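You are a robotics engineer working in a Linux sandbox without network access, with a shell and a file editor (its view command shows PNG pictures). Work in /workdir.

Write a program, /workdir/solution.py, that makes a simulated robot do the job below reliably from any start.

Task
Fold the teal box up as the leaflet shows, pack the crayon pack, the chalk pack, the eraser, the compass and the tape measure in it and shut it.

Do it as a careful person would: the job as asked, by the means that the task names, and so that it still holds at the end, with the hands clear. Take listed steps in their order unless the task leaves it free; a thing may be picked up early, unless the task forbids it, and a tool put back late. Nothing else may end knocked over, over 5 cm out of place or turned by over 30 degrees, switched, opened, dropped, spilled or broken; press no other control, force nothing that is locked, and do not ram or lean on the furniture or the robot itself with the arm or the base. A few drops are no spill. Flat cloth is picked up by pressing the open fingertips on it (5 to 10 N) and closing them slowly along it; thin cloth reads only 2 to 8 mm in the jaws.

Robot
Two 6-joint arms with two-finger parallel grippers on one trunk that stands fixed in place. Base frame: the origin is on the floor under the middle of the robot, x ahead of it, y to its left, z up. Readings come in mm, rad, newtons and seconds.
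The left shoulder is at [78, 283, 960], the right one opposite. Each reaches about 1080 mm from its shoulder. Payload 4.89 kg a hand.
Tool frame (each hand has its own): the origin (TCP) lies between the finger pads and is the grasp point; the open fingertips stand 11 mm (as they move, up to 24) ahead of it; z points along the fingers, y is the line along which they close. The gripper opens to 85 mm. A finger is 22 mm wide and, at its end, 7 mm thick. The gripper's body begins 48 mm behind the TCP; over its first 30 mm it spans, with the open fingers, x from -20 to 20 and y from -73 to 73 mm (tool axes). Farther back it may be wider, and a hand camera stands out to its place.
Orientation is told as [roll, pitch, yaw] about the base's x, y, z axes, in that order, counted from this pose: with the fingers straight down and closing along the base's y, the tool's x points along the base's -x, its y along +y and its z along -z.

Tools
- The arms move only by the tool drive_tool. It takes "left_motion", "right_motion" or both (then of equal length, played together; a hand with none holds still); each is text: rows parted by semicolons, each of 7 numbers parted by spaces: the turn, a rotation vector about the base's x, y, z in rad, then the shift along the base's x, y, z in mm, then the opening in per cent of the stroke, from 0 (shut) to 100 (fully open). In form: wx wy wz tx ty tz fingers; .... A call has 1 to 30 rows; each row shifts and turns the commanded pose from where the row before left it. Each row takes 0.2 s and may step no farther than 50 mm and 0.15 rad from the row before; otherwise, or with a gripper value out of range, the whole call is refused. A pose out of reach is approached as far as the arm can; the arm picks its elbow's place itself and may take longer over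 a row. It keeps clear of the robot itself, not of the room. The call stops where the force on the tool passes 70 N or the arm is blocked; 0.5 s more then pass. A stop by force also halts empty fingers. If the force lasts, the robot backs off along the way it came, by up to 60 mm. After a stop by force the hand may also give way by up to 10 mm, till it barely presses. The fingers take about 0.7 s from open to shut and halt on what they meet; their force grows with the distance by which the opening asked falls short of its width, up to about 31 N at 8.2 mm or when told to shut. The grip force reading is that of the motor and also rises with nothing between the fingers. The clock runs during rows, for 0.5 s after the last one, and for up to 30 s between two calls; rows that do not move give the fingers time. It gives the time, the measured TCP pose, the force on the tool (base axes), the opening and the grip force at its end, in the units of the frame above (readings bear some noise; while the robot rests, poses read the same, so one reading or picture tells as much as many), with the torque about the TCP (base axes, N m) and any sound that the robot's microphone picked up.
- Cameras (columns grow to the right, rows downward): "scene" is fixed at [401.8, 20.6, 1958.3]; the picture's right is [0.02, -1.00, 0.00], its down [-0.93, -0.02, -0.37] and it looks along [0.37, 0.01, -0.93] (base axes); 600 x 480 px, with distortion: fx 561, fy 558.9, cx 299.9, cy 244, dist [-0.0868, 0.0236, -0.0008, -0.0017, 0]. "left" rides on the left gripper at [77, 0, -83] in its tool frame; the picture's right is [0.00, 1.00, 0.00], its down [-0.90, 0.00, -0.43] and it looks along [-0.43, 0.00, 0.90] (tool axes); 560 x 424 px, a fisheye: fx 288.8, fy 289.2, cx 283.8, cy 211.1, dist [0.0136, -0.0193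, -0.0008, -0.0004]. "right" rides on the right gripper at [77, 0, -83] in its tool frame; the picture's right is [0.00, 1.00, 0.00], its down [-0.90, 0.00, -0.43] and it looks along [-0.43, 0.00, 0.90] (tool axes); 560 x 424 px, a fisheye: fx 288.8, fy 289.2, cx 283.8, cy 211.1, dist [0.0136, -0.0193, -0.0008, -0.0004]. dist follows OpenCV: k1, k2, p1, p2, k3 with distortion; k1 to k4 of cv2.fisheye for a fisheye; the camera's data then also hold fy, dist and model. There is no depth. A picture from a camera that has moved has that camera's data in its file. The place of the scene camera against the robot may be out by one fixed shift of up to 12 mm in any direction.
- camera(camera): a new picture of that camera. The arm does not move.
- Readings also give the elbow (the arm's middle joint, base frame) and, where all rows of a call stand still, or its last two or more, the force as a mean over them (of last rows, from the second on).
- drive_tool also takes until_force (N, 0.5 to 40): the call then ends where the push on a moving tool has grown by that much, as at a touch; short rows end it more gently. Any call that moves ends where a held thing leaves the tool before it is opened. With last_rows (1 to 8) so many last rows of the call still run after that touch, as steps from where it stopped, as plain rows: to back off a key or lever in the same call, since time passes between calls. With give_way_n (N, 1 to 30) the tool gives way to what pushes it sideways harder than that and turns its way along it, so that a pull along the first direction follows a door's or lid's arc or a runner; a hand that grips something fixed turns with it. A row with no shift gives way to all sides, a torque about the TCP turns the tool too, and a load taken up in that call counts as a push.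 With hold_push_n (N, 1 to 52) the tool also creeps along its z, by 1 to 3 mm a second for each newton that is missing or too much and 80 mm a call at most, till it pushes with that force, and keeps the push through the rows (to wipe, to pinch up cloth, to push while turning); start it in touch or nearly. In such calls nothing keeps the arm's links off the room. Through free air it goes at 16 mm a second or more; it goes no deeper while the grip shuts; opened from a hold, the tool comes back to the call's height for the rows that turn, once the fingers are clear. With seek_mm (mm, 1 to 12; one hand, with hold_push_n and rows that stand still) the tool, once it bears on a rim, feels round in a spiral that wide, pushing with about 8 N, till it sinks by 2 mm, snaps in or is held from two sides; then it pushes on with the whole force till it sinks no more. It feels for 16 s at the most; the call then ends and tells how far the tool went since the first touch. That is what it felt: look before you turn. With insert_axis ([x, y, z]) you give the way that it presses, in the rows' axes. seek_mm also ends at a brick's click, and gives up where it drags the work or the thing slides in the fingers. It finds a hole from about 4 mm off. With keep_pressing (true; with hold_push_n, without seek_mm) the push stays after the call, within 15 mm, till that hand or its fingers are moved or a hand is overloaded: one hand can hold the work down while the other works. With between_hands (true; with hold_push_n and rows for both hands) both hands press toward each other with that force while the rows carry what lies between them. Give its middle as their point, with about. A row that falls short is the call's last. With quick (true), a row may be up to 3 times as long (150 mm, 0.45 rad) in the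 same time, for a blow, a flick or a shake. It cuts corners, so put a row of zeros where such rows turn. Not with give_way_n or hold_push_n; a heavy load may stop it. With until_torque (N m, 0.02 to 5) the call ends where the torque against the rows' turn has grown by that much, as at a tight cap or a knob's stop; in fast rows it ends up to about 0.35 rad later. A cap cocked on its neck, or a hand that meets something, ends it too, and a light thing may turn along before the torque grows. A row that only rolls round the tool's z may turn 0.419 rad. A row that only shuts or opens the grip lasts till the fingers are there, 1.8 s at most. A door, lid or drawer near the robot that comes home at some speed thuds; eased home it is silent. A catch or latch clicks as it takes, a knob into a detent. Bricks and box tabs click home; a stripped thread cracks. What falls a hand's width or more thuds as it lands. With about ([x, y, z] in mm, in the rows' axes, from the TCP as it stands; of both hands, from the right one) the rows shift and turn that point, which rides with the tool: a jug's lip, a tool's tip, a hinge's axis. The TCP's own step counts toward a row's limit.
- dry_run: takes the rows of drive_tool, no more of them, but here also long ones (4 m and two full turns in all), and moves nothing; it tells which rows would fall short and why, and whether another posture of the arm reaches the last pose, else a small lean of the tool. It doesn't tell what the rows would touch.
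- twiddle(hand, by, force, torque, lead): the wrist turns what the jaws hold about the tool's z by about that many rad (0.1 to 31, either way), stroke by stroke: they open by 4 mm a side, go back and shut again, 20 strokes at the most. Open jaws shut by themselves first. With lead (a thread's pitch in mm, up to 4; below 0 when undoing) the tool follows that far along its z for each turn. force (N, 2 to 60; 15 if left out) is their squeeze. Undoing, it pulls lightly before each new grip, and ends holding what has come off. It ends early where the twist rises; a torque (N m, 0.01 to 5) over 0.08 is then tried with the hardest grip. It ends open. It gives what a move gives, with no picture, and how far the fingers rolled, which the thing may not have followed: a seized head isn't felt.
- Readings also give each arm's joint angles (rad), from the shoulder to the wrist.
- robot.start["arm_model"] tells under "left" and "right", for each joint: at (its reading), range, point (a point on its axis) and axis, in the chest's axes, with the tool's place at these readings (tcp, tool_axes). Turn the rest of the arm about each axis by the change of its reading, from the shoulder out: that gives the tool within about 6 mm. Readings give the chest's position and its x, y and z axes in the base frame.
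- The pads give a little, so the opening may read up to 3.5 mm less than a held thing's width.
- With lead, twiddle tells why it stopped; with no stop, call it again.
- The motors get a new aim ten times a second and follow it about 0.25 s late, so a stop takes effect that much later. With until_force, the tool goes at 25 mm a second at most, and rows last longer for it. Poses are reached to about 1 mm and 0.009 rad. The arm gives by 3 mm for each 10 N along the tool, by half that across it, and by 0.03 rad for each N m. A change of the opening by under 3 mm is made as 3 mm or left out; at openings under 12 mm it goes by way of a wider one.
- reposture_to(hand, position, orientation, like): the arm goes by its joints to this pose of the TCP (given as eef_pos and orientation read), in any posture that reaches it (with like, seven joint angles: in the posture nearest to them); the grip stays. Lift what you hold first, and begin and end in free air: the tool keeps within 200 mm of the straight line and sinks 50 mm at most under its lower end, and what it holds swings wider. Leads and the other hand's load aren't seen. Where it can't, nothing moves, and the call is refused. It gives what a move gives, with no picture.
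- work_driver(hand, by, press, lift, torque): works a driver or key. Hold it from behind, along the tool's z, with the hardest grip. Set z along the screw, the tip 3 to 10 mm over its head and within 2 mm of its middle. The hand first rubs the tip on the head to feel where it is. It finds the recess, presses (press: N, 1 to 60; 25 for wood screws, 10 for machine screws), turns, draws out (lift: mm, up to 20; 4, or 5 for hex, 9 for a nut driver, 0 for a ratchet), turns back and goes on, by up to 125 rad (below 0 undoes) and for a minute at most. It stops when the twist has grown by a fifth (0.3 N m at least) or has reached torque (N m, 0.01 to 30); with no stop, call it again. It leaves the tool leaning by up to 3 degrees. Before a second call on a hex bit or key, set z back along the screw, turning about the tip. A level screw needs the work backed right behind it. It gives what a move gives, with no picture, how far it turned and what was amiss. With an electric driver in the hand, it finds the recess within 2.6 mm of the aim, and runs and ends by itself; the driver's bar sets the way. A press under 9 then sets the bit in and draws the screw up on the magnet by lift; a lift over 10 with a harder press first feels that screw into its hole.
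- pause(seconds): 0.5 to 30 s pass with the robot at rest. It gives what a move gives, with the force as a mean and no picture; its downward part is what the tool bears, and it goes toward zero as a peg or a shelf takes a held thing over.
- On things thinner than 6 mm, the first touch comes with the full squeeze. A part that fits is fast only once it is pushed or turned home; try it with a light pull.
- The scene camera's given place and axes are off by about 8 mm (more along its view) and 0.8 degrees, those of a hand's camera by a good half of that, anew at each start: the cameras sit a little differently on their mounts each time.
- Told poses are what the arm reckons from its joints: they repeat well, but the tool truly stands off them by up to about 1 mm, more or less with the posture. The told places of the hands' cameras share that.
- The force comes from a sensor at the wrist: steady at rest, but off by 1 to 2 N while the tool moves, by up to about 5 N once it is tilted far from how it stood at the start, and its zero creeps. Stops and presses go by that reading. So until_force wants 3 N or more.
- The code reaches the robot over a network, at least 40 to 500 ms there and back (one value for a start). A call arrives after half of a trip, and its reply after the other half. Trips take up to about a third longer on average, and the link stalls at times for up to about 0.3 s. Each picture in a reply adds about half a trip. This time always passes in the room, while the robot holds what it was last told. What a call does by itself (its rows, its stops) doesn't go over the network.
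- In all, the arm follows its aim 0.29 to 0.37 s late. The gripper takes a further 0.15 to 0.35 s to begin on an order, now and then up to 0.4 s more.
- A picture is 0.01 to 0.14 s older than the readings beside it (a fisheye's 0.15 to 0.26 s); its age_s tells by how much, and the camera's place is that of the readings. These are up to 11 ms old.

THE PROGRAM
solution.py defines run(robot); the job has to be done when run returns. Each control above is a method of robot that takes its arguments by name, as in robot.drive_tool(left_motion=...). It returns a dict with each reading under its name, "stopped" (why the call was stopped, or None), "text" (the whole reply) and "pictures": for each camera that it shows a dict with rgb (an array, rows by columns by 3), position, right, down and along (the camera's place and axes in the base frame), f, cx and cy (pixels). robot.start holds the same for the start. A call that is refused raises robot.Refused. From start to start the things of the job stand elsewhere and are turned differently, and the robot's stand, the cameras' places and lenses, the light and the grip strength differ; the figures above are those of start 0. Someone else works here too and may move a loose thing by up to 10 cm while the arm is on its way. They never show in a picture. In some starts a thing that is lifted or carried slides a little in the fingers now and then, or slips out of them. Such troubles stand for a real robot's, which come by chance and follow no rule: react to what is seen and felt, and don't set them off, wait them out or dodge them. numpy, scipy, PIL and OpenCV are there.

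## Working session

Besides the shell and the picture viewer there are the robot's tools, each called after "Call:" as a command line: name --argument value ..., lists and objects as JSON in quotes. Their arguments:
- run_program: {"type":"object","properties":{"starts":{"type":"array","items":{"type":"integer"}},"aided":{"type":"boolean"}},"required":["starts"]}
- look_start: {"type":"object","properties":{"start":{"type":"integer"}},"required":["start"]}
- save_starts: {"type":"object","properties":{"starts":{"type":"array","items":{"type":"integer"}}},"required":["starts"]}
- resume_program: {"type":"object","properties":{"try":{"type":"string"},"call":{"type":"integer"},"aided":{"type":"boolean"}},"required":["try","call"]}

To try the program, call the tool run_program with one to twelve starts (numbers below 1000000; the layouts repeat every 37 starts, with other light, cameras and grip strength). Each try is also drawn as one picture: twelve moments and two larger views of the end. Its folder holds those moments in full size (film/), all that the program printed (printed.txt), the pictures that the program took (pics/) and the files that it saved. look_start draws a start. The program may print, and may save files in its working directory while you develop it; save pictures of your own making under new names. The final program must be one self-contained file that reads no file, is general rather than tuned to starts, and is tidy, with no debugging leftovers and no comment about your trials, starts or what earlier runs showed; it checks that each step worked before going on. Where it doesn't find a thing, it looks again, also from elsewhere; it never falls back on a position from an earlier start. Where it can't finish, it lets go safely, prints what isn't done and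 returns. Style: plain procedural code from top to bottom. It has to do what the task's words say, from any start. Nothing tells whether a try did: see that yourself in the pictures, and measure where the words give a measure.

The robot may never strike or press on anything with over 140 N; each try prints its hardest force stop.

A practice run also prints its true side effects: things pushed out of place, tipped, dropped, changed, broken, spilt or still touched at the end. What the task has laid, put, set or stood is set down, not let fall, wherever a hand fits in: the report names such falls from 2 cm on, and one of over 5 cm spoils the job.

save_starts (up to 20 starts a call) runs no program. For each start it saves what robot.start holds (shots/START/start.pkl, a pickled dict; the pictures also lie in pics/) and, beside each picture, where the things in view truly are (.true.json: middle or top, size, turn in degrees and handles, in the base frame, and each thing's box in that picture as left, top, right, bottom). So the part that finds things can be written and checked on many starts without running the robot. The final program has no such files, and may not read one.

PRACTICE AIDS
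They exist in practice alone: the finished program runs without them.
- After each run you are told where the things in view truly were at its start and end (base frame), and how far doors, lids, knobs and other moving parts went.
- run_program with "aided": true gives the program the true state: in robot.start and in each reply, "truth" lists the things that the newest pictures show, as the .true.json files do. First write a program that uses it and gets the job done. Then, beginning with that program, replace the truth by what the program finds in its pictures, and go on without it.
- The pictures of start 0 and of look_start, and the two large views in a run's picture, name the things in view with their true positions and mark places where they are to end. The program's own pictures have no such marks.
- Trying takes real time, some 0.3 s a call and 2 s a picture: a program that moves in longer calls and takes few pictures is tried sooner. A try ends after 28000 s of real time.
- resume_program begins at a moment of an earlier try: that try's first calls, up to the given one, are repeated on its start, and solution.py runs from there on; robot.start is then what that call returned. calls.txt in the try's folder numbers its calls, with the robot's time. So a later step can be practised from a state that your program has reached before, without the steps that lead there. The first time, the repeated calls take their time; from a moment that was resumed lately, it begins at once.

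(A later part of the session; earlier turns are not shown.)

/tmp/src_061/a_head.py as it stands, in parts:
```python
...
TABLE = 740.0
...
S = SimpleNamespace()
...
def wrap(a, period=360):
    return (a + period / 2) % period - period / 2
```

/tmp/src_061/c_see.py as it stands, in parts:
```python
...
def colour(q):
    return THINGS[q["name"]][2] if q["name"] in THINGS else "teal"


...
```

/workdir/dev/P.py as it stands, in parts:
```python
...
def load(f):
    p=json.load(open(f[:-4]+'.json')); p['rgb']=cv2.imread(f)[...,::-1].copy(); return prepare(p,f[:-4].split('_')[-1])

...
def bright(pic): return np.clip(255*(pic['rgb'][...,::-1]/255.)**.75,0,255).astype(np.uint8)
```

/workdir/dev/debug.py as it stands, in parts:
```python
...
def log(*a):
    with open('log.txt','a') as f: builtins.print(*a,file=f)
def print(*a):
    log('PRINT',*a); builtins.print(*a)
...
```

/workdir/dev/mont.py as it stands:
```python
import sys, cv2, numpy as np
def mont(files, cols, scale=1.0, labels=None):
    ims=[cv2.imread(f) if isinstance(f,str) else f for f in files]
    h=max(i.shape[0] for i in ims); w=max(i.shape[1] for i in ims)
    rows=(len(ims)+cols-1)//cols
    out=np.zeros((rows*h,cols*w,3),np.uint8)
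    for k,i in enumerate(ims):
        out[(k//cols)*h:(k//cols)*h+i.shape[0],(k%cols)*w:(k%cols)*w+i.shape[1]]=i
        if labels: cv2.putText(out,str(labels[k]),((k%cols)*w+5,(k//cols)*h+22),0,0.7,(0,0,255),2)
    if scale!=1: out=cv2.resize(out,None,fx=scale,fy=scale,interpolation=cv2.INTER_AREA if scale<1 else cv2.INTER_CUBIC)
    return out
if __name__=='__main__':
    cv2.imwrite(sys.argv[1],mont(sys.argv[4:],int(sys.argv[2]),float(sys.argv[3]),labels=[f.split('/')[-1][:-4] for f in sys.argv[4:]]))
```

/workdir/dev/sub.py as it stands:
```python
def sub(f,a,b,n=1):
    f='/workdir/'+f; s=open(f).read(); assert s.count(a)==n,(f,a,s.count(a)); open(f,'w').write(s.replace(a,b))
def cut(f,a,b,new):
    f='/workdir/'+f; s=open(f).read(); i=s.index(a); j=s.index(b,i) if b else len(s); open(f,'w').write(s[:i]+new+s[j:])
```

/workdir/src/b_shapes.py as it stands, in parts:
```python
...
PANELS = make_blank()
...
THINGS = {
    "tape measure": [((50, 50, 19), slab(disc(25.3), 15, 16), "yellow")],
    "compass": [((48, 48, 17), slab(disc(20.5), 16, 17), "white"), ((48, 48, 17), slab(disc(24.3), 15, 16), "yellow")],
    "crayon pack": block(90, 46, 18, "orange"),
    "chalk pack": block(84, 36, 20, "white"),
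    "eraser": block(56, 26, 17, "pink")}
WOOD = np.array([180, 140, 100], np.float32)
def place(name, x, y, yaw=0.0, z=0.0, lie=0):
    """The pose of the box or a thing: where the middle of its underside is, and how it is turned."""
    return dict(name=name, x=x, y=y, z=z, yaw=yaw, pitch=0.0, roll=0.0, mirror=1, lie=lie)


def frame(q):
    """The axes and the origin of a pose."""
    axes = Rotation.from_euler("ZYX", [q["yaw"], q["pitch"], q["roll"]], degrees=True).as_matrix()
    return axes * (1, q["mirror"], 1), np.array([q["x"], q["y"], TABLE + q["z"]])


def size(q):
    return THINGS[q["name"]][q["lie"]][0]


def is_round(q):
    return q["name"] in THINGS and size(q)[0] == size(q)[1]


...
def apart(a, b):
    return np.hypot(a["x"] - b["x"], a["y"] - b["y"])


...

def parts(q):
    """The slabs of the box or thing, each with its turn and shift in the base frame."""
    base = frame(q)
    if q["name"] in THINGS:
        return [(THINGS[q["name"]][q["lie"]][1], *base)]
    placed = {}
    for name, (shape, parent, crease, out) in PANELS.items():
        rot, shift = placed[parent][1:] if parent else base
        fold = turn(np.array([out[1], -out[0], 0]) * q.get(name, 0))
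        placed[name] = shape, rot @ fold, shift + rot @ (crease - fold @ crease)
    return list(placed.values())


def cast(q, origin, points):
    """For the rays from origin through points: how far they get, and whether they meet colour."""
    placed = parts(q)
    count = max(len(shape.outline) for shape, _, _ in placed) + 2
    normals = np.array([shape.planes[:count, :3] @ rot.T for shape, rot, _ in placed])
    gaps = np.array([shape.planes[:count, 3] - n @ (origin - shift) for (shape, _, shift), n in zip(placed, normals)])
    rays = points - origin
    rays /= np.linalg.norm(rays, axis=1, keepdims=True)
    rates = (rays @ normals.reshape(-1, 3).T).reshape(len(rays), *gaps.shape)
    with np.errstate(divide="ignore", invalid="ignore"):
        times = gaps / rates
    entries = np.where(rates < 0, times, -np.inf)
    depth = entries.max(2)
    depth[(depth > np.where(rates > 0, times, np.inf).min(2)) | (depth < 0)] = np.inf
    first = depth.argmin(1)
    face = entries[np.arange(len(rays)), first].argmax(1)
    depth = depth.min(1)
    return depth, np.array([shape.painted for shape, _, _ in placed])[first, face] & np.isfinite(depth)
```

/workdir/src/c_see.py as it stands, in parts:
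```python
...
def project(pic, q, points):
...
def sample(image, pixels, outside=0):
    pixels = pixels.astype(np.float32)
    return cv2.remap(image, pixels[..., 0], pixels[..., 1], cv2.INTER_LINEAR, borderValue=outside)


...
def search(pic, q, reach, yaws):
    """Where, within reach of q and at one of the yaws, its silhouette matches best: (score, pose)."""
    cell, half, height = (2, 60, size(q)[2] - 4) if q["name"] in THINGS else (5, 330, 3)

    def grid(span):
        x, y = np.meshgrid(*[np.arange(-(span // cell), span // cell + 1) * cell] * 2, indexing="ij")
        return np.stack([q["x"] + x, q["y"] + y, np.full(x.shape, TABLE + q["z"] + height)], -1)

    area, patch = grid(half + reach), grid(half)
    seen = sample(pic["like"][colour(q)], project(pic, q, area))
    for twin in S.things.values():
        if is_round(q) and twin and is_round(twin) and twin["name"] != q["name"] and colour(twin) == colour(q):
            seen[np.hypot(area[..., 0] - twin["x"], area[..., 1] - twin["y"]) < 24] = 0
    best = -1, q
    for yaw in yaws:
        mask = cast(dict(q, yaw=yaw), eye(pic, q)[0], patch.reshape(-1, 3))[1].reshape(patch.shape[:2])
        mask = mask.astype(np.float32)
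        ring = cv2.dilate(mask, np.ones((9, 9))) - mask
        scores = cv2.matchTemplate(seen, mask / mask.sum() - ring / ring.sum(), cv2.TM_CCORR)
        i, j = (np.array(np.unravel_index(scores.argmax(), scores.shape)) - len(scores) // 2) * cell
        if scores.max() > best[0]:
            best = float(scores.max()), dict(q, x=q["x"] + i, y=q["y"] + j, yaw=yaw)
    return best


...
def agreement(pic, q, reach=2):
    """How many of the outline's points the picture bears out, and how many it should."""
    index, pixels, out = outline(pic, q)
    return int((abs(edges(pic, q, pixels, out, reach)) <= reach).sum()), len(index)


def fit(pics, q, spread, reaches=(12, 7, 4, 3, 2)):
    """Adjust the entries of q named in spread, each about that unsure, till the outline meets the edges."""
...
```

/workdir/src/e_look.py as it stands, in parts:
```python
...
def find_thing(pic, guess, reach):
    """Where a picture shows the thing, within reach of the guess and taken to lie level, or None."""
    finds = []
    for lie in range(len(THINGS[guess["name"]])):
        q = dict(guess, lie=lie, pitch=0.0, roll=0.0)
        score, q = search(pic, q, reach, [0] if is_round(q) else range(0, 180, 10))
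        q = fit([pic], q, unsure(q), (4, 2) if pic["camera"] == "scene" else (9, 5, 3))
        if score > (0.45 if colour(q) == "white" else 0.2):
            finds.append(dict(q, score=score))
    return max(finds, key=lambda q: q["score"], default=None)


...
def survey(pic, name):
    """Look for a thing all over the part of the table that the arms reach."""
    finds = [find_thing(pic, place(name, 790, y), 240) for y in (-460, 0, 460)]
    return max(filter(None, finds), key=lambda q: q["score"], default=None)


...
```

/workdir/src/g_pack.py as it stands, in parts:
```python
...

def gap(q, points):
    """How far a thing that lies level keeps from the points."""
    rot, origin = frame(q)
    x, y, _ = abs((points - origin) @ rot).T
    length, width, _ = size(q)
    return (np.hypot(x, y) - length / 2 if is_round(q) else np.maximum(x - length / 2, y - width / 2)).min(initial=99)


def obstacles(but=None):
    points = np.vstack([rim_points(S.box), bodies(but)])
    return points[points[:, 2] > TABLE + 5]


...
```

```bash
cd /workdir; cat > /tmp/e.py <<'E'
exec(open('/workdir/dev/P.py').read())
out=pickle.load(open('/workdir/dev/scenes.pkl','rb'))
def white(pic):
    rgb = cv2.GaussianBlur(pic["rgb"].astype(np.float32), (0, 0), 0.7)
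    hue = -np.diff(np.log(rgb + 6), axis=2)
    wood = rgb[(np.linalg.norm(hue + np.diff(np.log(WOOD)), axis=2) < 0.17) & (rgb[..., 0] > 70)]
    return rgb*WOOD / np.median(wood, 0)
def lum(pic,q,rgb):
    R,o=frame(q); L,W,H=size(q)
    p=np.array([(a,b,H) for a in np.linspace(-.35,.35,15)*L for b in np.linspace(-.35,.35,7)*W])@R.T+o
    g=sample(rgb[...,1].astype(np.float32),project(pic,q,p)[None])[0]
    return int(np.percentile(g,85)),int(np.percentile(g,10))
for s,(f,t) in out.items():
    pic=load(f); S.things=dict.fromkeys(THINGS); rgb=white(pic)
    b=t.get('teal box inside') or t.get('teal box'); c=np.array(b.get('top',b.get('centre'))[:2])
    line=f'{s} '
    for n in THINGS:
        x,y=t[n]['centre'][:2]
        q=find_thing(pic,place(n,x,y),24)
        p2=dict(pic,like={k:v.copy() for k,v in pic['like'].items()})
        for m in THINGS:
          if m==n or (m,n)==('tape measure','compass'):
            px=project(pic,{},np.array([*t[m]['centre'][:2],TABLE+10]))
            for v in p2['like'].values(): cv2.circle(v,tuple(int(a) for a in px),24,0,-1)
        w=survey(p2,n)
        if w and q and w['score']>q['score']-.2 or not q or n=='chalk pack':
            line+=f"| {n[:3]} {q and round(q['score'],2)} {q and lum(pic,q,rgb)} "+(f"vs {w['score']:.2f} l{w['lie']} ({w['x']:.0f},{w['y']:.0f}) d{np.hypot(w['x']-c[0],w['y']-c[1]):.0f} {lum(pic,w,rgb)}" if w else '')
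    print(line,flush=True)
E
time python3 /tmp/e.py
```

```text
0 | cha 0.78 (217, 149) vs 0.48 l0 (889,-467) d499 (112, 107)
1 | cha 0.78 (206, 153) vs 0.56 l0 (940,137) d185 (199, 189)
2 | cra 0.5 (107, 85) vs 0.33 l1 (783,647) d767 (51, 13)| cha 0.49 (220, 196) vs 0.53 l0 (996,391) d549 (203, 178)
3 | cha 0.7 (230, 161) vs 0.56 l0 (1005,102) d256 (224, 205)
4 | cha 0.64 (220, 164) vs 0.59 l0 (685,-521) d557 (163, 155)
5 | cha 0.76 (206, 144) vs 0.59 l0 (966,501) d595 (208, 188)
6 | cha 0.71 (231, 153) vs 0.55 l0 (1021,186) d321 (232, 220)
7 | cha 0.81 (234, 167) vs 0.57 l0 (990,121) d232 (188, 171)
8 | cha 0.79 (217, 162) vs 0.55 l0 (987,154) d224 (204, 188)
9 | cha 0.65 (238, 176) vs 0.53 l1 (558,-230) d356 (200, 185)
10 | cha 0.71 (210, 142) vs 0.57 l0 (1027,155) d210 (193, 173)
11 | cha 0.69 (214, 157) vs 0.59 l1 (980,661) d714 (175, 161)
12 | cha 0.74 (226, 146) vs 0.70 l1 (977,656) d749 (180, 165)
13 | cha 0.81 (221, 157) vs 0.57 l0 (1016,70) d264 (219, 199)
14 | com 0.72 (220, 196) vs 0.56 l0 (744,566) d422 (218, 167)| cha 0.66 (213, 163) vs 0.54 l0 (999,231) d247 (196, 179)
15 | tap None None | cra 0.47 (112, 71) vs 0.37 l1 (768,305) d340 (122, 76)| cha None None vs 0.56 l0 (1003,136) d287 (182, 163)
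16 | cha 0.75 (229, 165) vs 0.56 l0 (978,1) d178 (200, 182)| era 0.33 (185, 60) vs 0.39 l1 (756,678) d712 (118, 0)
17 | cra 0.52 (138, 92) vs 0.35 l1 (766,408) d569 (138, 106)| cha 0.55 (221, 149) vs 0.56 l0 (1012,684) d863 (195, 176)
18 | cha 0.67 (209, 138) vs 0.70 l0 (850,683) d781 (124, 99)
19 | cha 0.7 (222, 161) vs 0.54 l1 (1026,687) d816 (192, 166)
20 | cha 0.74 (205, 151) vs 0.55 l0 (965,-332) d387 (221, 183)
21 | cha 0.77 (225, 166) vs 0.56 l0 (1026,101) d270 (198, 176)
22 | cha 0.74 (238, 162) vs 0.54 l0 (995,92) d255 (215, 202)
23 | cha 0.78 (220, 178) vs 0.51 l1 (949,486) d498 (223, 196)
24 | cha 0.76 (202, 137) vs 0.56 l1 (889,427) d501 (182, 165)
25 | cha 0.73 (224, 160) vs 0.57 l0 (991,6) d206 (218, 199)
26 | cha 0.78 (230, 157) vs 0.55 l0 (982,137) d274 (212, 201)
27 | tap None None | com 0.52 (208, 141) vs 0.59 l0 (898,443) d488 (205, 151)| cha 0.72 (206, 163) vs 0.57 l1 (943,399) d461 (200, 167)
28 | cha 0.78 (234, 160) vs 0.57 l0 (998,104) d255 (220, 199)
29 | tap 0.49 (184, 53) vs 0.35 l0 (770,421) d558 (135, 95)| cha 0.77 (179, 131) vs 0.55 l1 (1025,-614) d526 (126, 64)| era 0.72 (130, 86) vs 0.56 l1 (757,696) d834 (70, 32)
30 | cha 0.65 (205, 163) vs 0.52 l0 (1010,-15) d200 (212, 190)
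31 | cha 0.76 (229, 164) vs 0.53 l0 (963,-259) d434 (208, 156)
32 | cha 0.69 (222, 145) vs 0.62 l0 (706,458) d472 (168, 156)
33 | com 0.88 (261, 201) vs 0.70 l0 (684,422) d411 (258, 87)| cha None None vs 0.66 l1 (778,-441) d459 (161, 133)
34 | cha 0.78 (183, 144) vs 0.55 l0 (984,144) d215 (177, 162)
35 | cha 0.68 (235, 165) vs 0.52 l1 (1013,430) d512 (178, 149)
36 | cra None None | cha None None vs 0.63 l0 (711,-355) d324 (231, 160)
real	0m40.909s
user	0m40.554s
sys	0m0.126s
```

```bash
cd /workdir; for s in 19 23 27; do echo == $s; grep -E "^(FIND|MEAS|WAY|PUT|DROP|PRINT)" runs/063_start$s/log.txt | sed -n '/DROP compass/,$p' | cut -c1-150 | head -12; done; python3 - <<'E'
exec(open('/workdir/dev/P.py').read())
ims=[]
for s in (19,23,27):
    d=f'/workdir/runs/063_start{s}'
    fs=sorted(glob.glob(d+'/meas_*.pkl'))
    for f in fs:
        pics,guess,q,st,now=pickle.load(open(f,'rb'))
        if guess['name']=='compass' and now.get('compass',{}).get('tilt',0)>60:
            print(f,now['compass'],guess['x'],guess['y'],st['box']['x'],st['box']['y']); ims+= [bright(p) for p in pics]; break
    else:
        print('none',s)
cv2.imwrite('/workdir/v/a.png',np.vstack([np.hstack(ims[i:i+2]) for i in range(0,len(ims),2)]))
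E
```

```text
== 19
DROP compass vd -74 h 95
FIND 380 904s find_thing:1554 compass compas(176,-69,0 y0 t0 l0) s0.50 err(-101.3,9.1,17.5,0) T93
MEAS 384 None None None
FIND 388 923s find_thing:1554 compass compas(-66,414,0 y0 t0 l0) s0.57 err(142.7,-473.9,17.5,0) T93
MEAS 392 None None None
FIND 395 938s find_thing:1554 compass compas(141,-373,0 y0 t0 l0) s0.49 err(-67.1,312.5,17.5,0) T93
MEAS 399 None None None
FIND 401 950s find_thing:1554 compass compas(139,-172,0 y0 t0 l0) s0.50 err(-64.4,111.6,17.5,0) T93
MEAS 405 None None None
FIND 407 962s find_thing:1554 compass compas(139,28,0 y0 t0 l0) s0.45 err(-63.3,-88.5,17.5,0) T93
MEAS 411 None None None
FIND 414 979s find_thing:1554 compass compas(129,230,0 y0 t0 l0) s0.50 err(-53.2,-290.6,17.5,0) T93
== 23
DROP compass vd -15 h 95
FIND 320 639s find_thing:1554 compass None
FIND 323 647s find_thing:1554 compass compas(159,23,0 y0 t0 l0) s0.53 err(-83.7,-81.4,18.5,0) T93
MEAS 327 None None None
FIND 331 661s find_thing:1554 compass compas(-81,475,0 y0 t0 l0) s0.54 err(155.1,-534.5,18.5,0) T93
MEAS 335 None None None
FIND 338 674s find_thing:1554 compass compas(-113,-465,0 y0 t0 l0) s0.51 err(189.1,406.0,18.5,0) T93
MEAS 342 None None None
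FIND 344 683s find_thing:1554 compass compas(136,-284,0 y0 t0 l0) s0.50 err(-61.0,224.7,18.5,0) T93
MEAS 348 None None None
FIND 350 692s find_thing:1554 compass compas(136,-84,0 y0 t0 l0) s0.52 err(-61.2,25.5,18.5,0) T93
MEAS 354 None None None
== 27
DROP compass vd -21 h 95
FIND 361 726s find_thing:1554 compass None
FIND 363 728s find_thing:1554 compass compas(165,22,0 y0 t0 l0) s0.48 err(-78.0,-65.0,18.5,0) T93
MEAS 367 None None None
FIND 371 743s find_thing:1554 compass compas(68,390,0 y0 t0 l0) s0.59 err(19.4,-433.3,18.5,0) T93
MEAS 375 None None None
FIND 378 756s find_thing:1554 compass None
FIND 380 758s find_thing:1554 compass compas(152,-257,0 y0 t0 l0) s0.50 err(-65.3,213.2,18.5,0) T93
MEAS 384 None None None
FIND 386 767s find_thing:1554 compass compas(152,-57,0 y0 t0 l0) s0.47 err(-65.1,13.5,18.5,0) T93
MEAS 390 None None None
FIND 393 781s find_thing:1554 compass compas(144,141,0 y0 t0 l0) s0.53 err(-57.3,-184.3,18.5,0) T93
/workdir/runs/063_start19/meas_384.pkl {'name': 'compass', 'centre': [854.0, -185.0, 766.0], 'size': [48.0, 48.0, 17.0], 'yaw': -2.0, 'tilt': 93, 'foot_top_z': [732.0, 801.0]} 955.2575611804538 -194.08353280914787 778.6302128172493 -125.2322394416388
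/workdir/runs/063_start23/meas_327.pkl {'name': 'compass', 'centre': [856.0, -71.0, 767.0], 'size': [48.0, 48.0, 17.0], 'yaw': 2.0, 'tilt': 93, 'foot_top_z': [735.0, 798.0]} 939.7221116947835 10.4277487567557 780.9739457398713 -11.986139566075368
/workdir/runs/063_start27/meas_367.pkl {'name': 'compass', 'centre': [858.0, -88.0, 767.0], 'size': [48.0, 48.0, 17.0], 'yaw': -92.0, 'tilt': 93, 'foot_top_z': [732.0, 801.0]} 935.9949891548587 -23.044789282196643 771.0274970434781 -44.91387154375735
```

View /workdir/v/a.png

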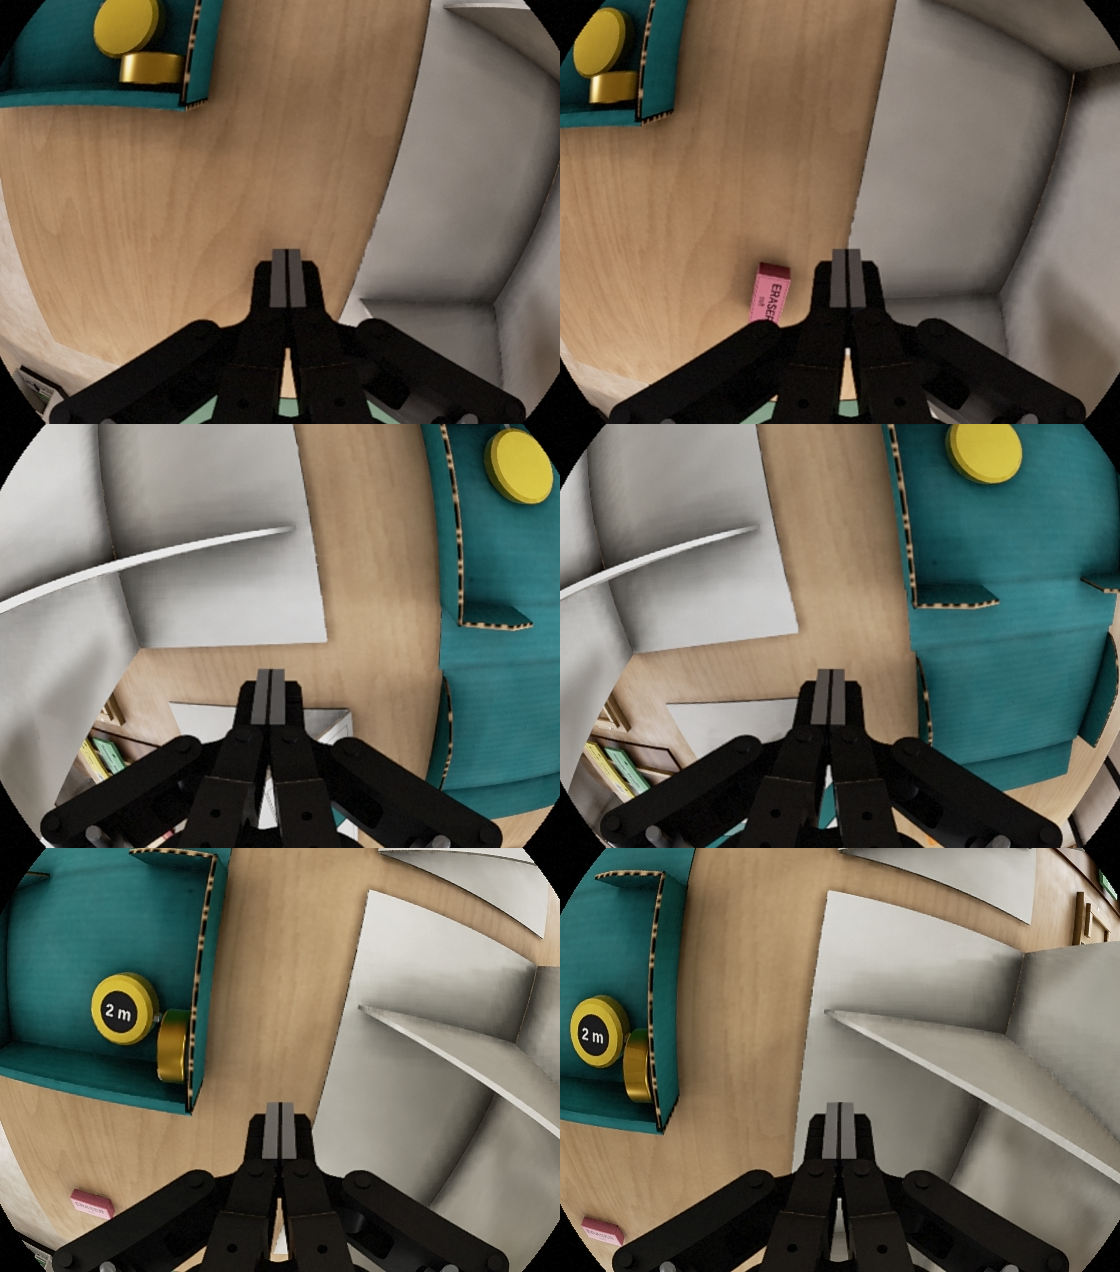

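```bash
cd /workdir; cat /tmp/c.py; echo ------; cat /tmp/b.py; cat dev/sub.py
```

```text
exec(open('/workdir/dev/P.py').read())
for run in sorted(glob.glob('/workdir/runs/06[01]_*/stage4.pkl')):
    st,_=pickle.load(open(run,'rb')); vars(S).update(st); S.box=upg(dict(S.box,label=0.)); S.things={k:upg(v) for k,v in S.things.items()}
    S.flip=-1 if S.work['y']>0 else 1
    places=np.array([(e['x'],e['y']) for e in (S.box,*S.things.values()) if e]); S.stretch=places.min(0),places.max(0)
    out=[]; t0=time.time()
    for name in BERTHS:
        q=S.things[name]
        if not q: out.append('none'); continue
        w=choose_way(q,berth(q))
        if not w: out.append('NOWAY'); continue
        sp=spot_in_box(*w); R,o=frame(S.box)
        pts=obstacles(name)
        out.append(f"{w[0][0]}{np.array(w[2]).round().astype(int)} e{ease(*w,pts):.0f}/"+(f"{ease(w[0],sp,w[2],pts):.0f} r{room(holding(sp,w[2],6),pts):.0f} d{apart(sp,berth(q)):.0f}" if sp else 'RELAY'))
        if name=='eraser': t=spot_on_table(*w); out.append(str(((frame(t)[1]-o)@R).round()[:2]))
        S.things[name]=sp or berth(q)
    print(run[14:25],round(S.box['x']),round(S.box['y']),' | '.join(out),f'{time.time()-t0:.0f}s')
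------
exec(open('/workdir/dev/P.py').read())
for run,name,pics,t,S.box,S.things,S.mounts in pickle.load(open('/workdir/dev/drops.pkl','rb')):
    S.box['label']=0.
    pics=[prepare(p,p['camera']) for p in pics]; c=np.array(t['centre'])
    if np.linalg.norm(project(pics[0],{},c)-(280,180))>190: continue
    t0=time.time(); q=find_thing(pics[0],place(name,c[0]+30,c[1]-40),140)
    if not q: print(run[9:],name[:6],'NONE',t['tilt']); continue
    r=measure(pics[1:],q)
    if not r: print(run[9:],name[:6],'MEAS NONE',t['tilt']); continue
    R,o=frame(r); e=c-(o+R[:,2]*size(r)[2]/2)
    if np.linalg.norm(e)>2.5 or t['tilt']>3 or q['score']<.65 and name[0]!='t': print(run[9:],name[:6],f"T{t['tilt']} z{t['foot_top_z'][0]-740:.0f} s{q['score']:.2f} l{r['lie']} e{e.round(0)} t{tilt(r):.0f}",np.sum([agreement(p,r) for p in pics[1:]],0),f'{time.time()-t0:.1f}s')
def sub(f,a,b,n=1):
    f='/workdir/'+f; s=open(f).read(); assert s.count(a)==n,(f,a,s.count(a)); open(f,'w').write(s.replace(a,b))
def cut(f,a,b,new):
    f='/workdir/'+f; s=open(f).read(); i=s.index(a); j=s.index(b,i) if b else len(s); open(f,'w').write(s[:i]+new+s[j:])
```

```bash
cd /workdir; cat > /tmp/e.py <<'E'
import sys
src=open('/workdir/dev/P.py').read()
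exec(src)
out=pickle.load(open('/workdir/dev/scenes.pkl','rb'))
code=open('/workdir/src/c_see.py').read()
for w in (1.6,2.2):
  exec(code.replace('- ring / ring.sum()',f'- {w} * ring / ring.sum()'))
  exec(open('/workdir/src/e_look.py').read().replace('0.45 if colour(q) == "white" else 0.2','0.05'))
  tr={n:[] for n in THINGS}; fa={n:[] for n in THINGS}
  for s,(f,t) in out.items():
    pic=load(f); S.things=dict.fromkeys(THINGS)
    b=t.get('teal box inside') or t.get('teal box'); c=np.array(b.get('top',b.get('centre'))[:2])
    for n in THINGS:
        x,y=t[n]['centre'][:2]
        q=find_thing(pic,place(n,x,y),24)
        p2=dict(pic,like={k:v.copy() for k,v in pic['like'].items()})
        for m in THINGS:
          if m==n or (m,n)==('tape measure','compass'):
            px=project(pic,{},np.array([*t[m]['centre'][:2],TABLE+10]))
            for v in p2['like'].values(): cv2.circle(v,tuple(int(a) for a in px),24,0,-1)
        z=survey(p2,n)
        tr[n].append((round(q['score'],2) if q else 0,s)); 
        if z: fa[n].append((round(z['score'],2),s,int(np.hypot(z['x']-c[0],z['y']-c[1])),z['lie']))
  print('W',w)
  for n in THINGS: print(n,sorted(tr[n])[:9],sorted(tr[n])[18][0],'\n    F',sorted(fa[n])[::-1][:9])
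E
time python3 /tmp/e.py
```

```text
W 1.6
tape measure [(0, 27), (0.17, 15), (0.22, 1), (0.25, 14), (0.26, 2), (0.27, 19), (0.29, 36), (0.32, 5), (0.32, 8)] 0.37 
    F [(0.27, 29, 557, 0), (0.17, 27, 332, 0), (0.12, 30, 288, 0), (0.12, 2, 269, 0), (0.11, 9, 289, 0), (0.08, 5, 344, 0), (0.07, 17, 287, 0), (0.06, 36, 248, 0), (0.06, 13, 417, 0)]
compass [(0.38, 27), (0.56, 14), (0.67, 15), (0.68, 32), (0.71, 19), (0.77, 1), (0.78, 16), (0.78, 35), (0.79, 5)] 0.81 
    F [(0.64, 33, 410, 0), (0.52, 20, 274, 0), (0.51, 12, 764, 0), (0.46, 34, 570, 0), (0.44, 16, 317, 0), (0.44, 6, 515, 0), (0.44, 0, 349, 0), (0.43, 13, 419, 0), (0.42, 19, 368, 0)]
crayon pack [(0.18, 36), (0.24, 2), (0.28, 15), (0.38, 14), (0.4, 6), (0.41, 17), (0.43, 26), (0.5, 32), (0.5, 35)] 0.59 
    F [(0.41, 13, 520, 1), (0.41, 7, 495, 1), (0.39, 1, 305, 1), (0.37, 15, 370, 0), (0.33, 17, 568, 1), (0.32, 29, 801, 1), (0.32, 0, 459, 1), (0.31, 2, 768, 1), (0.3, 27, 369, 1)]
chalk pack [(0, 36), (0.22, 2), (0.29, 15), (0.36, 33), (0.37, 17), (0.48, 4), (0.48, 14), (0.49, 30), (0.5, 9)] 0.62 
    F [(0.6, 18, 780, 0), (0.58, 36, 267, 1), (0.58, 12, 767, 0), (0.55, 33, 465, 0), (0.51, 11, 289, 1), (0.5, 32, 480, 0), (0.44, 16, 304, 1), (0.42, 27, 458, 1), (0.41, 25, 752, 0)]
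eraser [(0.25, 16), (0.28, 11), (0.39, 2), (0.41, 20), (0.46, 19), (0.47, 27), (0.53, 25), (0.53, 34), (0.54, 28)] 0.61 
    F [(0.51, 29, 833, 1), (0.39, 16, 712, 1), (0.31, 27, 270, 1), (0.31, 18, 751, 1), (0.22, 2, 820, 1), (0.08, 17, 236, 1), (0.06, 34, 750, 1)]
W 2.2
tape measure [(0, 27), (0.08, 1), (0.13, 2), (0.13, 19), (0.14, 15), (0.14, 36), (0.19, 8), (0.2, 5), (0.2, 14)] 0.27 
    F [(0.2, 29, 557, 0), (0.17, 27, 332, 0), (0.12, 30, 288, 0), (0.12, 2, 269, 0), (0.11, 9, 289, 0), (0.08, 5, 344, 0), (0.07, 17, 287, 0), (0.06, 36, 246, 0), (0.06, 13, 417, 0)]
compass [(0.25, 27), (0.41, 14), (0.57, 15), (0.61, 19), (0.61, 32), (0.71, 1), (0.71, 35), (0.73, 16), (0.74, 5)] 0.76 
    F [(0.58, 33, 410, 0), (0.46, 20, 274, 0), (0.41, 12, 764, 0), (0.38, 34, 570, 0), (0.37, 16, 317, 0), (0.36, 36, 211, 0), (0.3, 11, 300, 0), (0.28, 31, 310, 0), (0.28, 0, 349, 0)]
crayon pack [(0, 2), (0.14, 15), (0.18, 14), (0.18, 36), (0.2, 6), (0.25, 26), (0.29, 17), (0.35, 35), (0.41, 23)] 0.48 
    F [(0.39, 7, 495, 1), (0.37, 13, 520, 1), (0.36, 15, 370, 0), (0.35, 1, 305, 1), (0.31, 0, 461, 1), (0.3, 29, 801, 1), (0.3, 17, 568, 1), (0.29, 2, 768, 1), (0.28, 27, 369, 1)]
chalk pack [(0, 36), (0.08, 2), (0.13, 15), (0.18, 17), (0.3, 14), (0.31, 4), (0.33, 30), (0.34, 9), (0.35, 33)] 0.52 
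    F [(0.54, 36, 267, 1), (0.54, 12, 767, 0), (0.5, 33, 465, 0), (0.5, 18, 780, 0), (0.45, 11, 289, 1), (0.4, 32, 480, 0), (0.4, 15, 464, 0), (0.39, 16, 304, 1), (0.37, 34, 260, 0)]
eraser [(0.17, 16), (0.2, 2), (0.25, 11), (0.29, 19), (0.34, 20), (0.34, 27), (0.39, 25), (0.41, 36), (0.42, 22)] 0.51 
    F [(0.47, 29, 833, 1), (0.39, 16, 712, 1), (0.31, 27, 246, 1), (0.28, 18, 751, 1), (0.14, 2, 819, 1), (0.08, 17, 236, 1)]
real	1m15.532s
user	1m15.241s
sys	0m0.163s
```

```bash
cd /workdir; cat > /tmp/e.py <<'E'
import sys
src=open('/workdir/dev/P.py').read()
exec(src)
out=pickle.load(open('/workdir/dev/scenes.pkl','rb'))
code=open('/workdir/src/c_see.py').read()
ims=[]
for w in (2,):
  exec(code.replace('- ring / ring.sum()',f'- {w} * ring / ring.sum()').replace('cv2.dilate(mask, np.ones((9, 9))) - mask','cv2.dilate(mask, np.ones((13, 13))) - cv2.dilate(mask, np.ones((5, 5)))'))
  exec(open('/workdir/src/e_look.py').read().replace('0.45 if colour(q) == "white" else 0.2','0.05'))
  tr={n:[] for n in THINGS}; fa={n:[] for n in THINGS}
  for s,(f,t) in out.items():
    pic=load(f); S.things=dict.fromkeys(THINGS)
    b=t.get('teal box inside') or t.get('teal box'); c=np.array(b.get('top',b.get('centre'))[:2])
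    def crop(x,y,txt):
        u,v=project(pic,{},np.array([x,y,TABLE+15])).astype(int); im=cv2.copyMakeBorder(pic['rgb'][...,::-1],60,60,60,60,0)[v+20:v+100,u+20:u+100]
        im=cv2.resize(im,(160,160),interpolation=cv2.INTER_CUBIC); cv2.putText(im,txt,(2,12),0,.42,(0,255,0),1); ims.append(im)
    for n in THINGS:
        x,y=t[n]['centre'][:2]
        q=find_thing(pic,place(n,x,y),24)
        p2=dict(pic,like={k:v.copy() for k,v in pic['like'].items()})
        for m in THINGS:
          if m==n or (m,n)==('tape measure','compass'):
            px=project(pic,{},np.array([*t[m]['centre'][:2],TABLE+10]))
            for v in p2['like'].values(): cv2.circle(v,tuple(int(a) for a in px),24,0,-1)
        z=survey(p2,n)
        ts=round(q['score'],2) if q else 0
        tr[n].append((ts,s)); 
        if z: fa[n].append((round(z['score'],2),s,int(np.hypot(z['x']-c[0],z['y']-c[1])),z['lie']))
        if ts<.4 and n[0]!='t' or ts<.3: crop(x,y,f'T{s} {n[:3]} {ts}')
        if z and z['score']>.4: crop(z['x'],z['y'],f"F{s} {n[:3]} {z['score']:.2f} l{z['lie']}")
  print('W',w)
  for n in THINGS: print(n,sorted(tr[n])[:9],sorted(tr[n])[18][0],'\n    F',sorted(fa[n])[::-1][:9])
ims+=[ims[0]*0]*(-len(ims)%8)
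cv2.imwrite('/workdir/v/a.png',np.vstack([np.hstack(ims[i:i+8]) for i in range(0,len(ims),8)]))
E
time python3 /tmp/e.py
```

```text
W 2
tape measure [(0.18, 27), (0.24, 15), (0.39, 14), (0.53, 24), (0.55, 5), (0.56, 4), (0.57, 32), (0.58, 2), (0.59, 9)] 0.61 
    F [(0.3, 29, 556, 0), (0.17, 27, 332, 0), (0.12, 30, 288, 0), (0.12, 2, 269, 0), (0.11, 9, 289, 0), (0.08, 5, 344, 0), (0.07, 17, 287, 0), (0.06, 36, 248, 0), (0.06, 13, 417, 0)]
compass [(0.57, 15), (0.63, 27), (0.64, 14), (0.67, 32), (0.87, 16), (0.87, 24), (0.89, 10), (0.89, 36), (0.9, 2)] 0.93 
    F [(0.77, 33, 409, 0), (0.64, 20, 274, 0), (0.58, 12, 764, 0), (0.57, 18, 785, 0), (0.55, 11, 296, 0), (0.54, 10, 356, 0), (0.54, 1, 254, 0), (0.53, 6, 515, 0), (0.53, 0, 349, 0)]
crayon pack [(0.18, 36), (0.46, 15), (0.53, 2), (0.54, 32), (0.62, 17), (0.64, 26), (0.69, 9), (0.72, 14), (0.73, 23)] 0.83 
    F [(0.48, 13, 520, 1), (0.47, 1, 307, 1), (0.46, 7, 495, 1), (0.42, 15, 352, 1), (0.38, 17, 568, 1), (0.36, 2, 767, 1), (0.34, 29, 800, 1), (0.34, 27, 369, 1), (0.34, 0, 459, 1)]
chalk pack [(0, 36), (0.37, 2), (0.38, 33), (0.42, 15), (0.72, 30), (0.74, 9), (0.77, 17), (0.82, 4), (0.82, 18)] 0.87 
    F [(0.77, 33, 462, 1), (0.77, 12, 753, 1), (0.72, 18, 780, 0), (0.65, 36, 320, 1), (0.65, 11, 289, 1), (0.59, 32, 482, 0), (0.56, 16, 304, 1), (0.52, 20, 283, 1), (0.48, 17, 476, 1)]
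eraser [(0.38, 11), (0.43, 16), (0.57, 20), (0.71, 27), (0.76, 34), (0.77, 19), (0.79, 9), (0.81, 2), (0.81, 5)] 0.86 
    F [(0.53, 29, 833, 1), (0.4, 16, 712, 1), (0.33, 27, 270, 1), (0.33, 18, 756, 1), (0.29, 2, 821, 1), (0.08, 17, 236, 1), (0.06, 34, 750, 1), (0.05, 14, 428, 1)]
real	0m39.598s
user	0m39.472s
sys	0m0.139s
```

View /workdir/v/a.png

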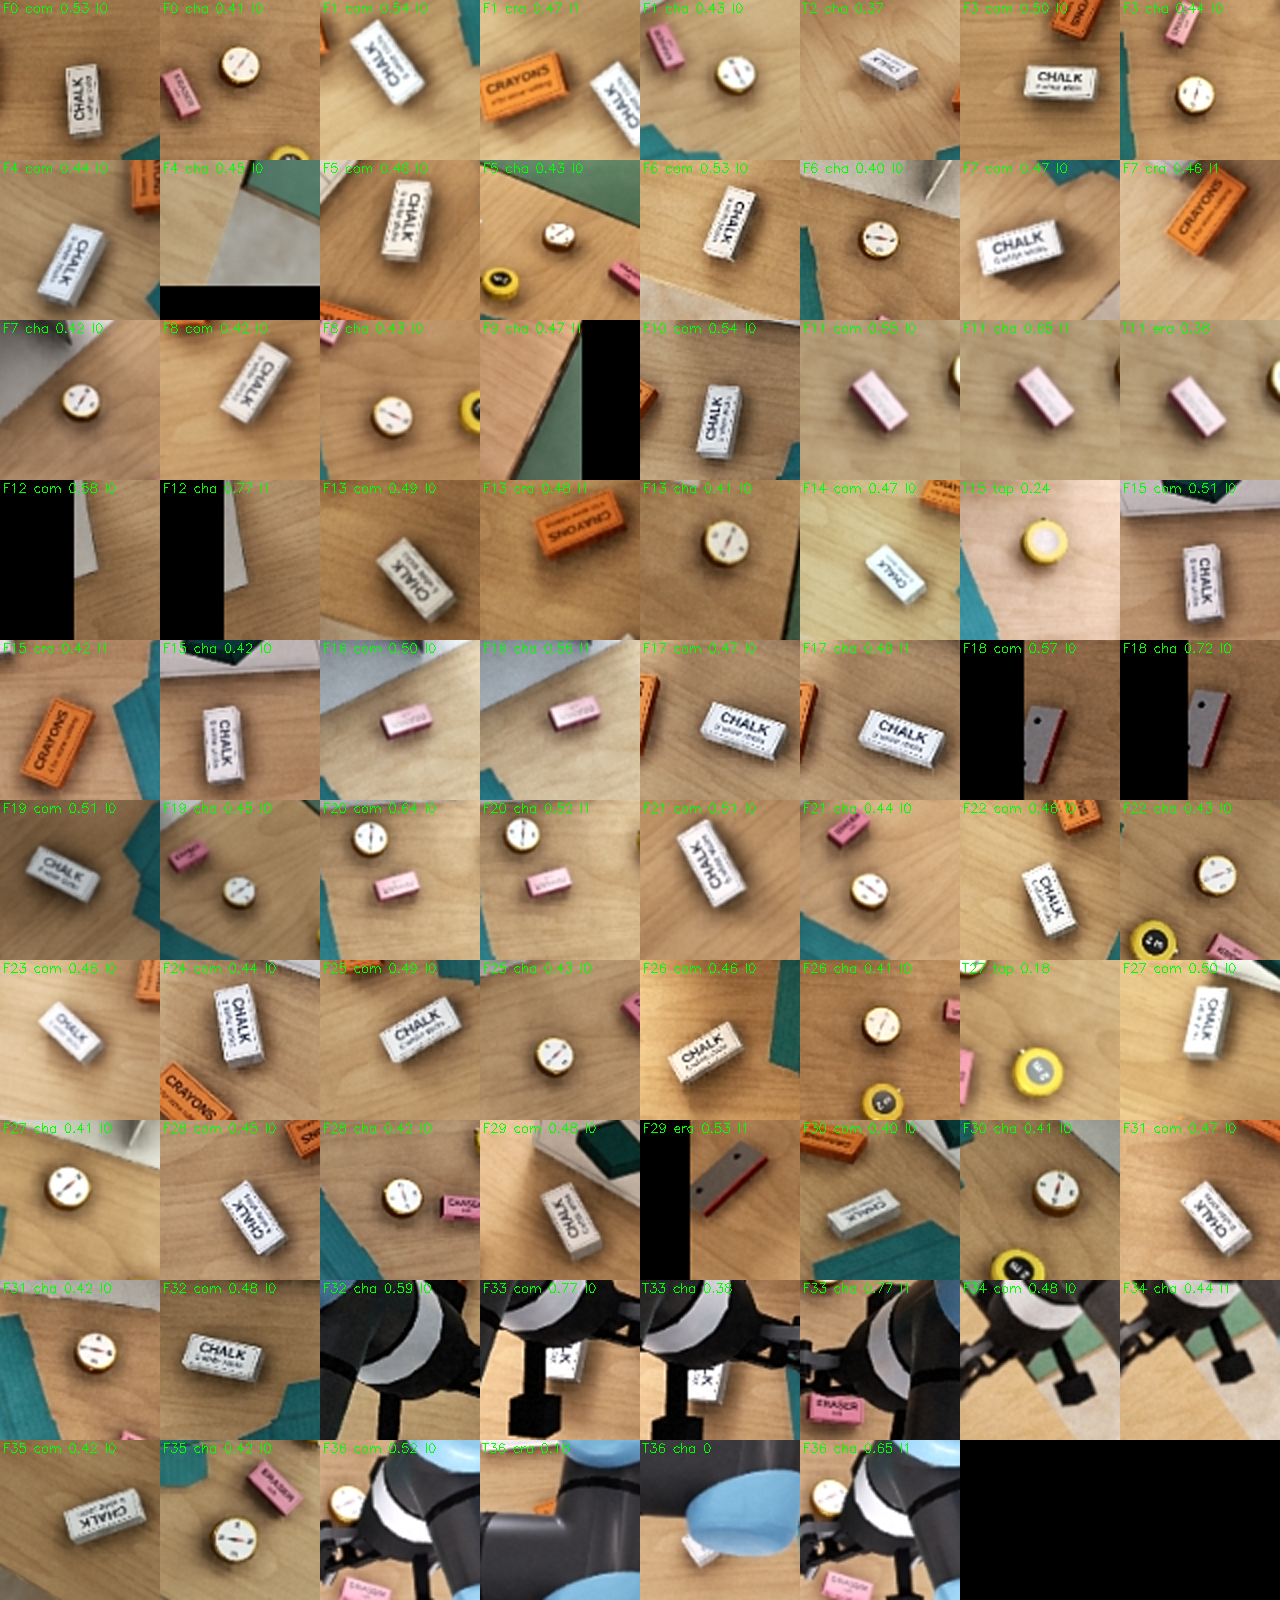

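```bash
cd /workdir; cp -r src /tmp/src_063; cd dev; python3 - <<'E'
from sub import *
sub('src/c_see.py','''    seen = sample(pic["like"][colour(q)], project(pic, q, area))
    for twin in S.things.values():
        if is_round(q) and twin and is_round(twin) and twin["name"] != q["name"] and colour(twin) == colour(q):
            seen[np.hypot(area[..., 0] - twin["x"], area[..., 1] - twin["y"]) < 24] = 0
''','''    seen = sample(pic["like"][colour(q)], project(pic, q, area), q["name"] in THINGS)
    for twin in S.things.values():
        if twin and twin["name"] != q["name"] and colour(twin) == colour(q):
            seen[gaps(twin, area) < 0] = 0
''')
sub('src/c_see.py','''        ring = cv2.dilate(mask, np.ones((9, 9))) - mask
        scores = cv2.matchTemplate(seen, mask / mask.sum() - ring / ring.sum(), cv2.TM_CCORR)''','''        ring = cv2.dilate(mask, np.ones((13, 13))) - cv2.dilate(mask, np.ones((5, 5)))
        scores = cv2.matchTemplate(seen, mask / mask.sum() - 2 * ring / ring.sum(), cv2.TM_CCORR)''')
sub('src/c_see.py','borderValue=outside)','borderValue=float(outside))')
cut('src/g_pack.py','def gap(q, points):','def obstacles','')
sub('src/b_shapes.py','''def parts(q):''','''def gaps(q, points):
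    """How far each of the points keeps from a thing that lies level, seen from above."""
    rot, origin = frame(q)
    x, y, _ = np.moveaxis(abs((points - origin) @ rot), -1, 0)
    length, width, _ = size(q)
    return np.hypot(x, y) - length / 2 if is_round(q) else np.maximum(x - length / 2, y - width / 2)


def gap(q, points):
    return gaps(q, points).min(initial=99)


def parts(q):''')
sub('src/b_shapes.py','    gaps = np.array([shape','    spans = np.array([shape')
sub('src/b_shapes.py','*gaps.shape','*spans.shape')
sub('src/b_shapes.py','times = gaps / rates','times = spans / rates')
E
cd ..; cat > /tmp/f.py <<'E'
exec(open('/workdir/dev/P.py').read())
# brightness of white tops in the hand pictures
L={'chalk pack':[],'compass':[]}
for f in sorted(glob.glob('/workdir/runs/06[23]_*/meas_*.pkl')):
    pics,guess,q,st,now=pickle.load(open(f,'rb'))
    if not q or colour(q)!='white' and q['name']!='compass' or q['name'] not in now: continue
    if np.hypot(now[q['name']]['centre'][0]-q['x'],now[q['name']]['centre'][1]-q['y'])>15: continue
    S.mounts=st['mounts']
    for p in pics:
        rgb = cv2.GaussianBlur(p["rgb"].astype(np.float32), (0, 0), 0.7)
        hue = -np.diff(np.log(rgb + 6), axis=2)
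        wood = rgb[(np.linalg.norm(hue + np.diff(np.log(WOOD)), axis=2) < 0.17) & (rgb[..., 0] > 70)]
        if len(wood)>4000: rgb=rgb*WOOD / np.median(wood, 0)
        R,o=frame(q); l,W,H=size(q)
        pp=np.array([(a,b,H) for a in np.linspace(-.3,.3,15)*l for b in np.linspace(-.3,.3,7)*W])@R.T+o
        g=sample(rgb[...,1].astype(np.float32),project(p,q,pp)[None])[0]
        L[q['name']].append(int(np.percentile(g,80)))
for n in L: print(n,sorted(L[n])[:25],np.median(L[n]))
# box search with the new ring
import re
for d in sorted(glob.glob('/workdir/runs/06[23]_*')):
    st,_=pickle.load(open(d+'/stage1.pkl','rb')); S.mounts={}; S.things={}
    sc=load(sorted(glob.glob(d+'/pics/*scene.png'))[1])
    score,q=search(sc,{**place("box",800,0),**dict.fromkeys(PANELS,0.0)},320,range(0,360,6))
    q=fit([sc],q,{"x":20,"y":20,"yaw":5},(6,4,2)); q["mirror"] = 1 if abs(wrap(q["yaw"])) < 90 else -1; q["yaw"] = wrap(q["yaw"], 180)
    hp=load([f for f in sorted(glob.glob(d+'/pics/*t.png')) if '/000' not in f][0])
    s2,r=search(hp,q,130,q["yaw"]+np.arange(-30,31,3)); r2=fit([hp],r,{"x":20,"y":20,"yaw":5})
    print(d[-8:],round(score,2),round(s2,2),round(apart(r,r2)),round(r['yaw']-r2['yaw'],1),round(apart(q,r2)),agreement(hp,r2))
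E
time python3 /tmp/f.py
```

```text
chalk pack [184, 185, 191, 191, 192, 195, 195, 197, 199, 202, 204, 204, 204, 205, 206, 209, 210, 211, 212, 212, 212, 212, 212, 213, 213] 222.0
compass [179, 188, 198, 203, 204, 208, 209, 212, 212, 215, 217, 218, 219, 220, 221, 224, 225, 226, 229, 229, 232, 234, 234, 235, 236] 243.5
2_start1 0.97 0.96 1 0.2 29 (252, 285)
_start11 0.96 0.99 2 -0.1 9 (278, 318)
_start13 0.96 0.94 3 1.1 13 (273, 310)
_start14 0.95 0.98 2 -0.5 13 (258, 278)
_start15 0.98 0.98 3 -0.9 33 (199, 292)
2_start6 0.97 0.94 2 -0.2 23 (234, 260)
_start16 0.98 0.97 3 -0.0 12 (263, 291)
_start18 0.96 0.93 2 0.5 16 (228, 299)
_start19 0.98 0.96 1 -0.2 15 (276, 308)
_start21 0.96 0.84 12 -0.2 16 (100, 285)
_start22 0.97 0.93 5 -0.4 11 (156, 315)
_start23 0.92 0.96 3 -0.1 17 (275, 307)
_start24 0.97 0.93 3 0.2 21 (263, 307)
_start25 0.96 0.98 3 0.2 3 (235, 275)
_start26 0.98 0.96 1 0.7 6 (240, 310)
_start27 0.94 0.97 2 -0.4 34 (282, 308)
_start28 0.98 0.9 7 0.8 26 (120, 298)
_start29 0.99 0.95 2 0.1 9 (280, 307)
real	1m42.798s
user	3m3.420s
sys	0m10.436s
```

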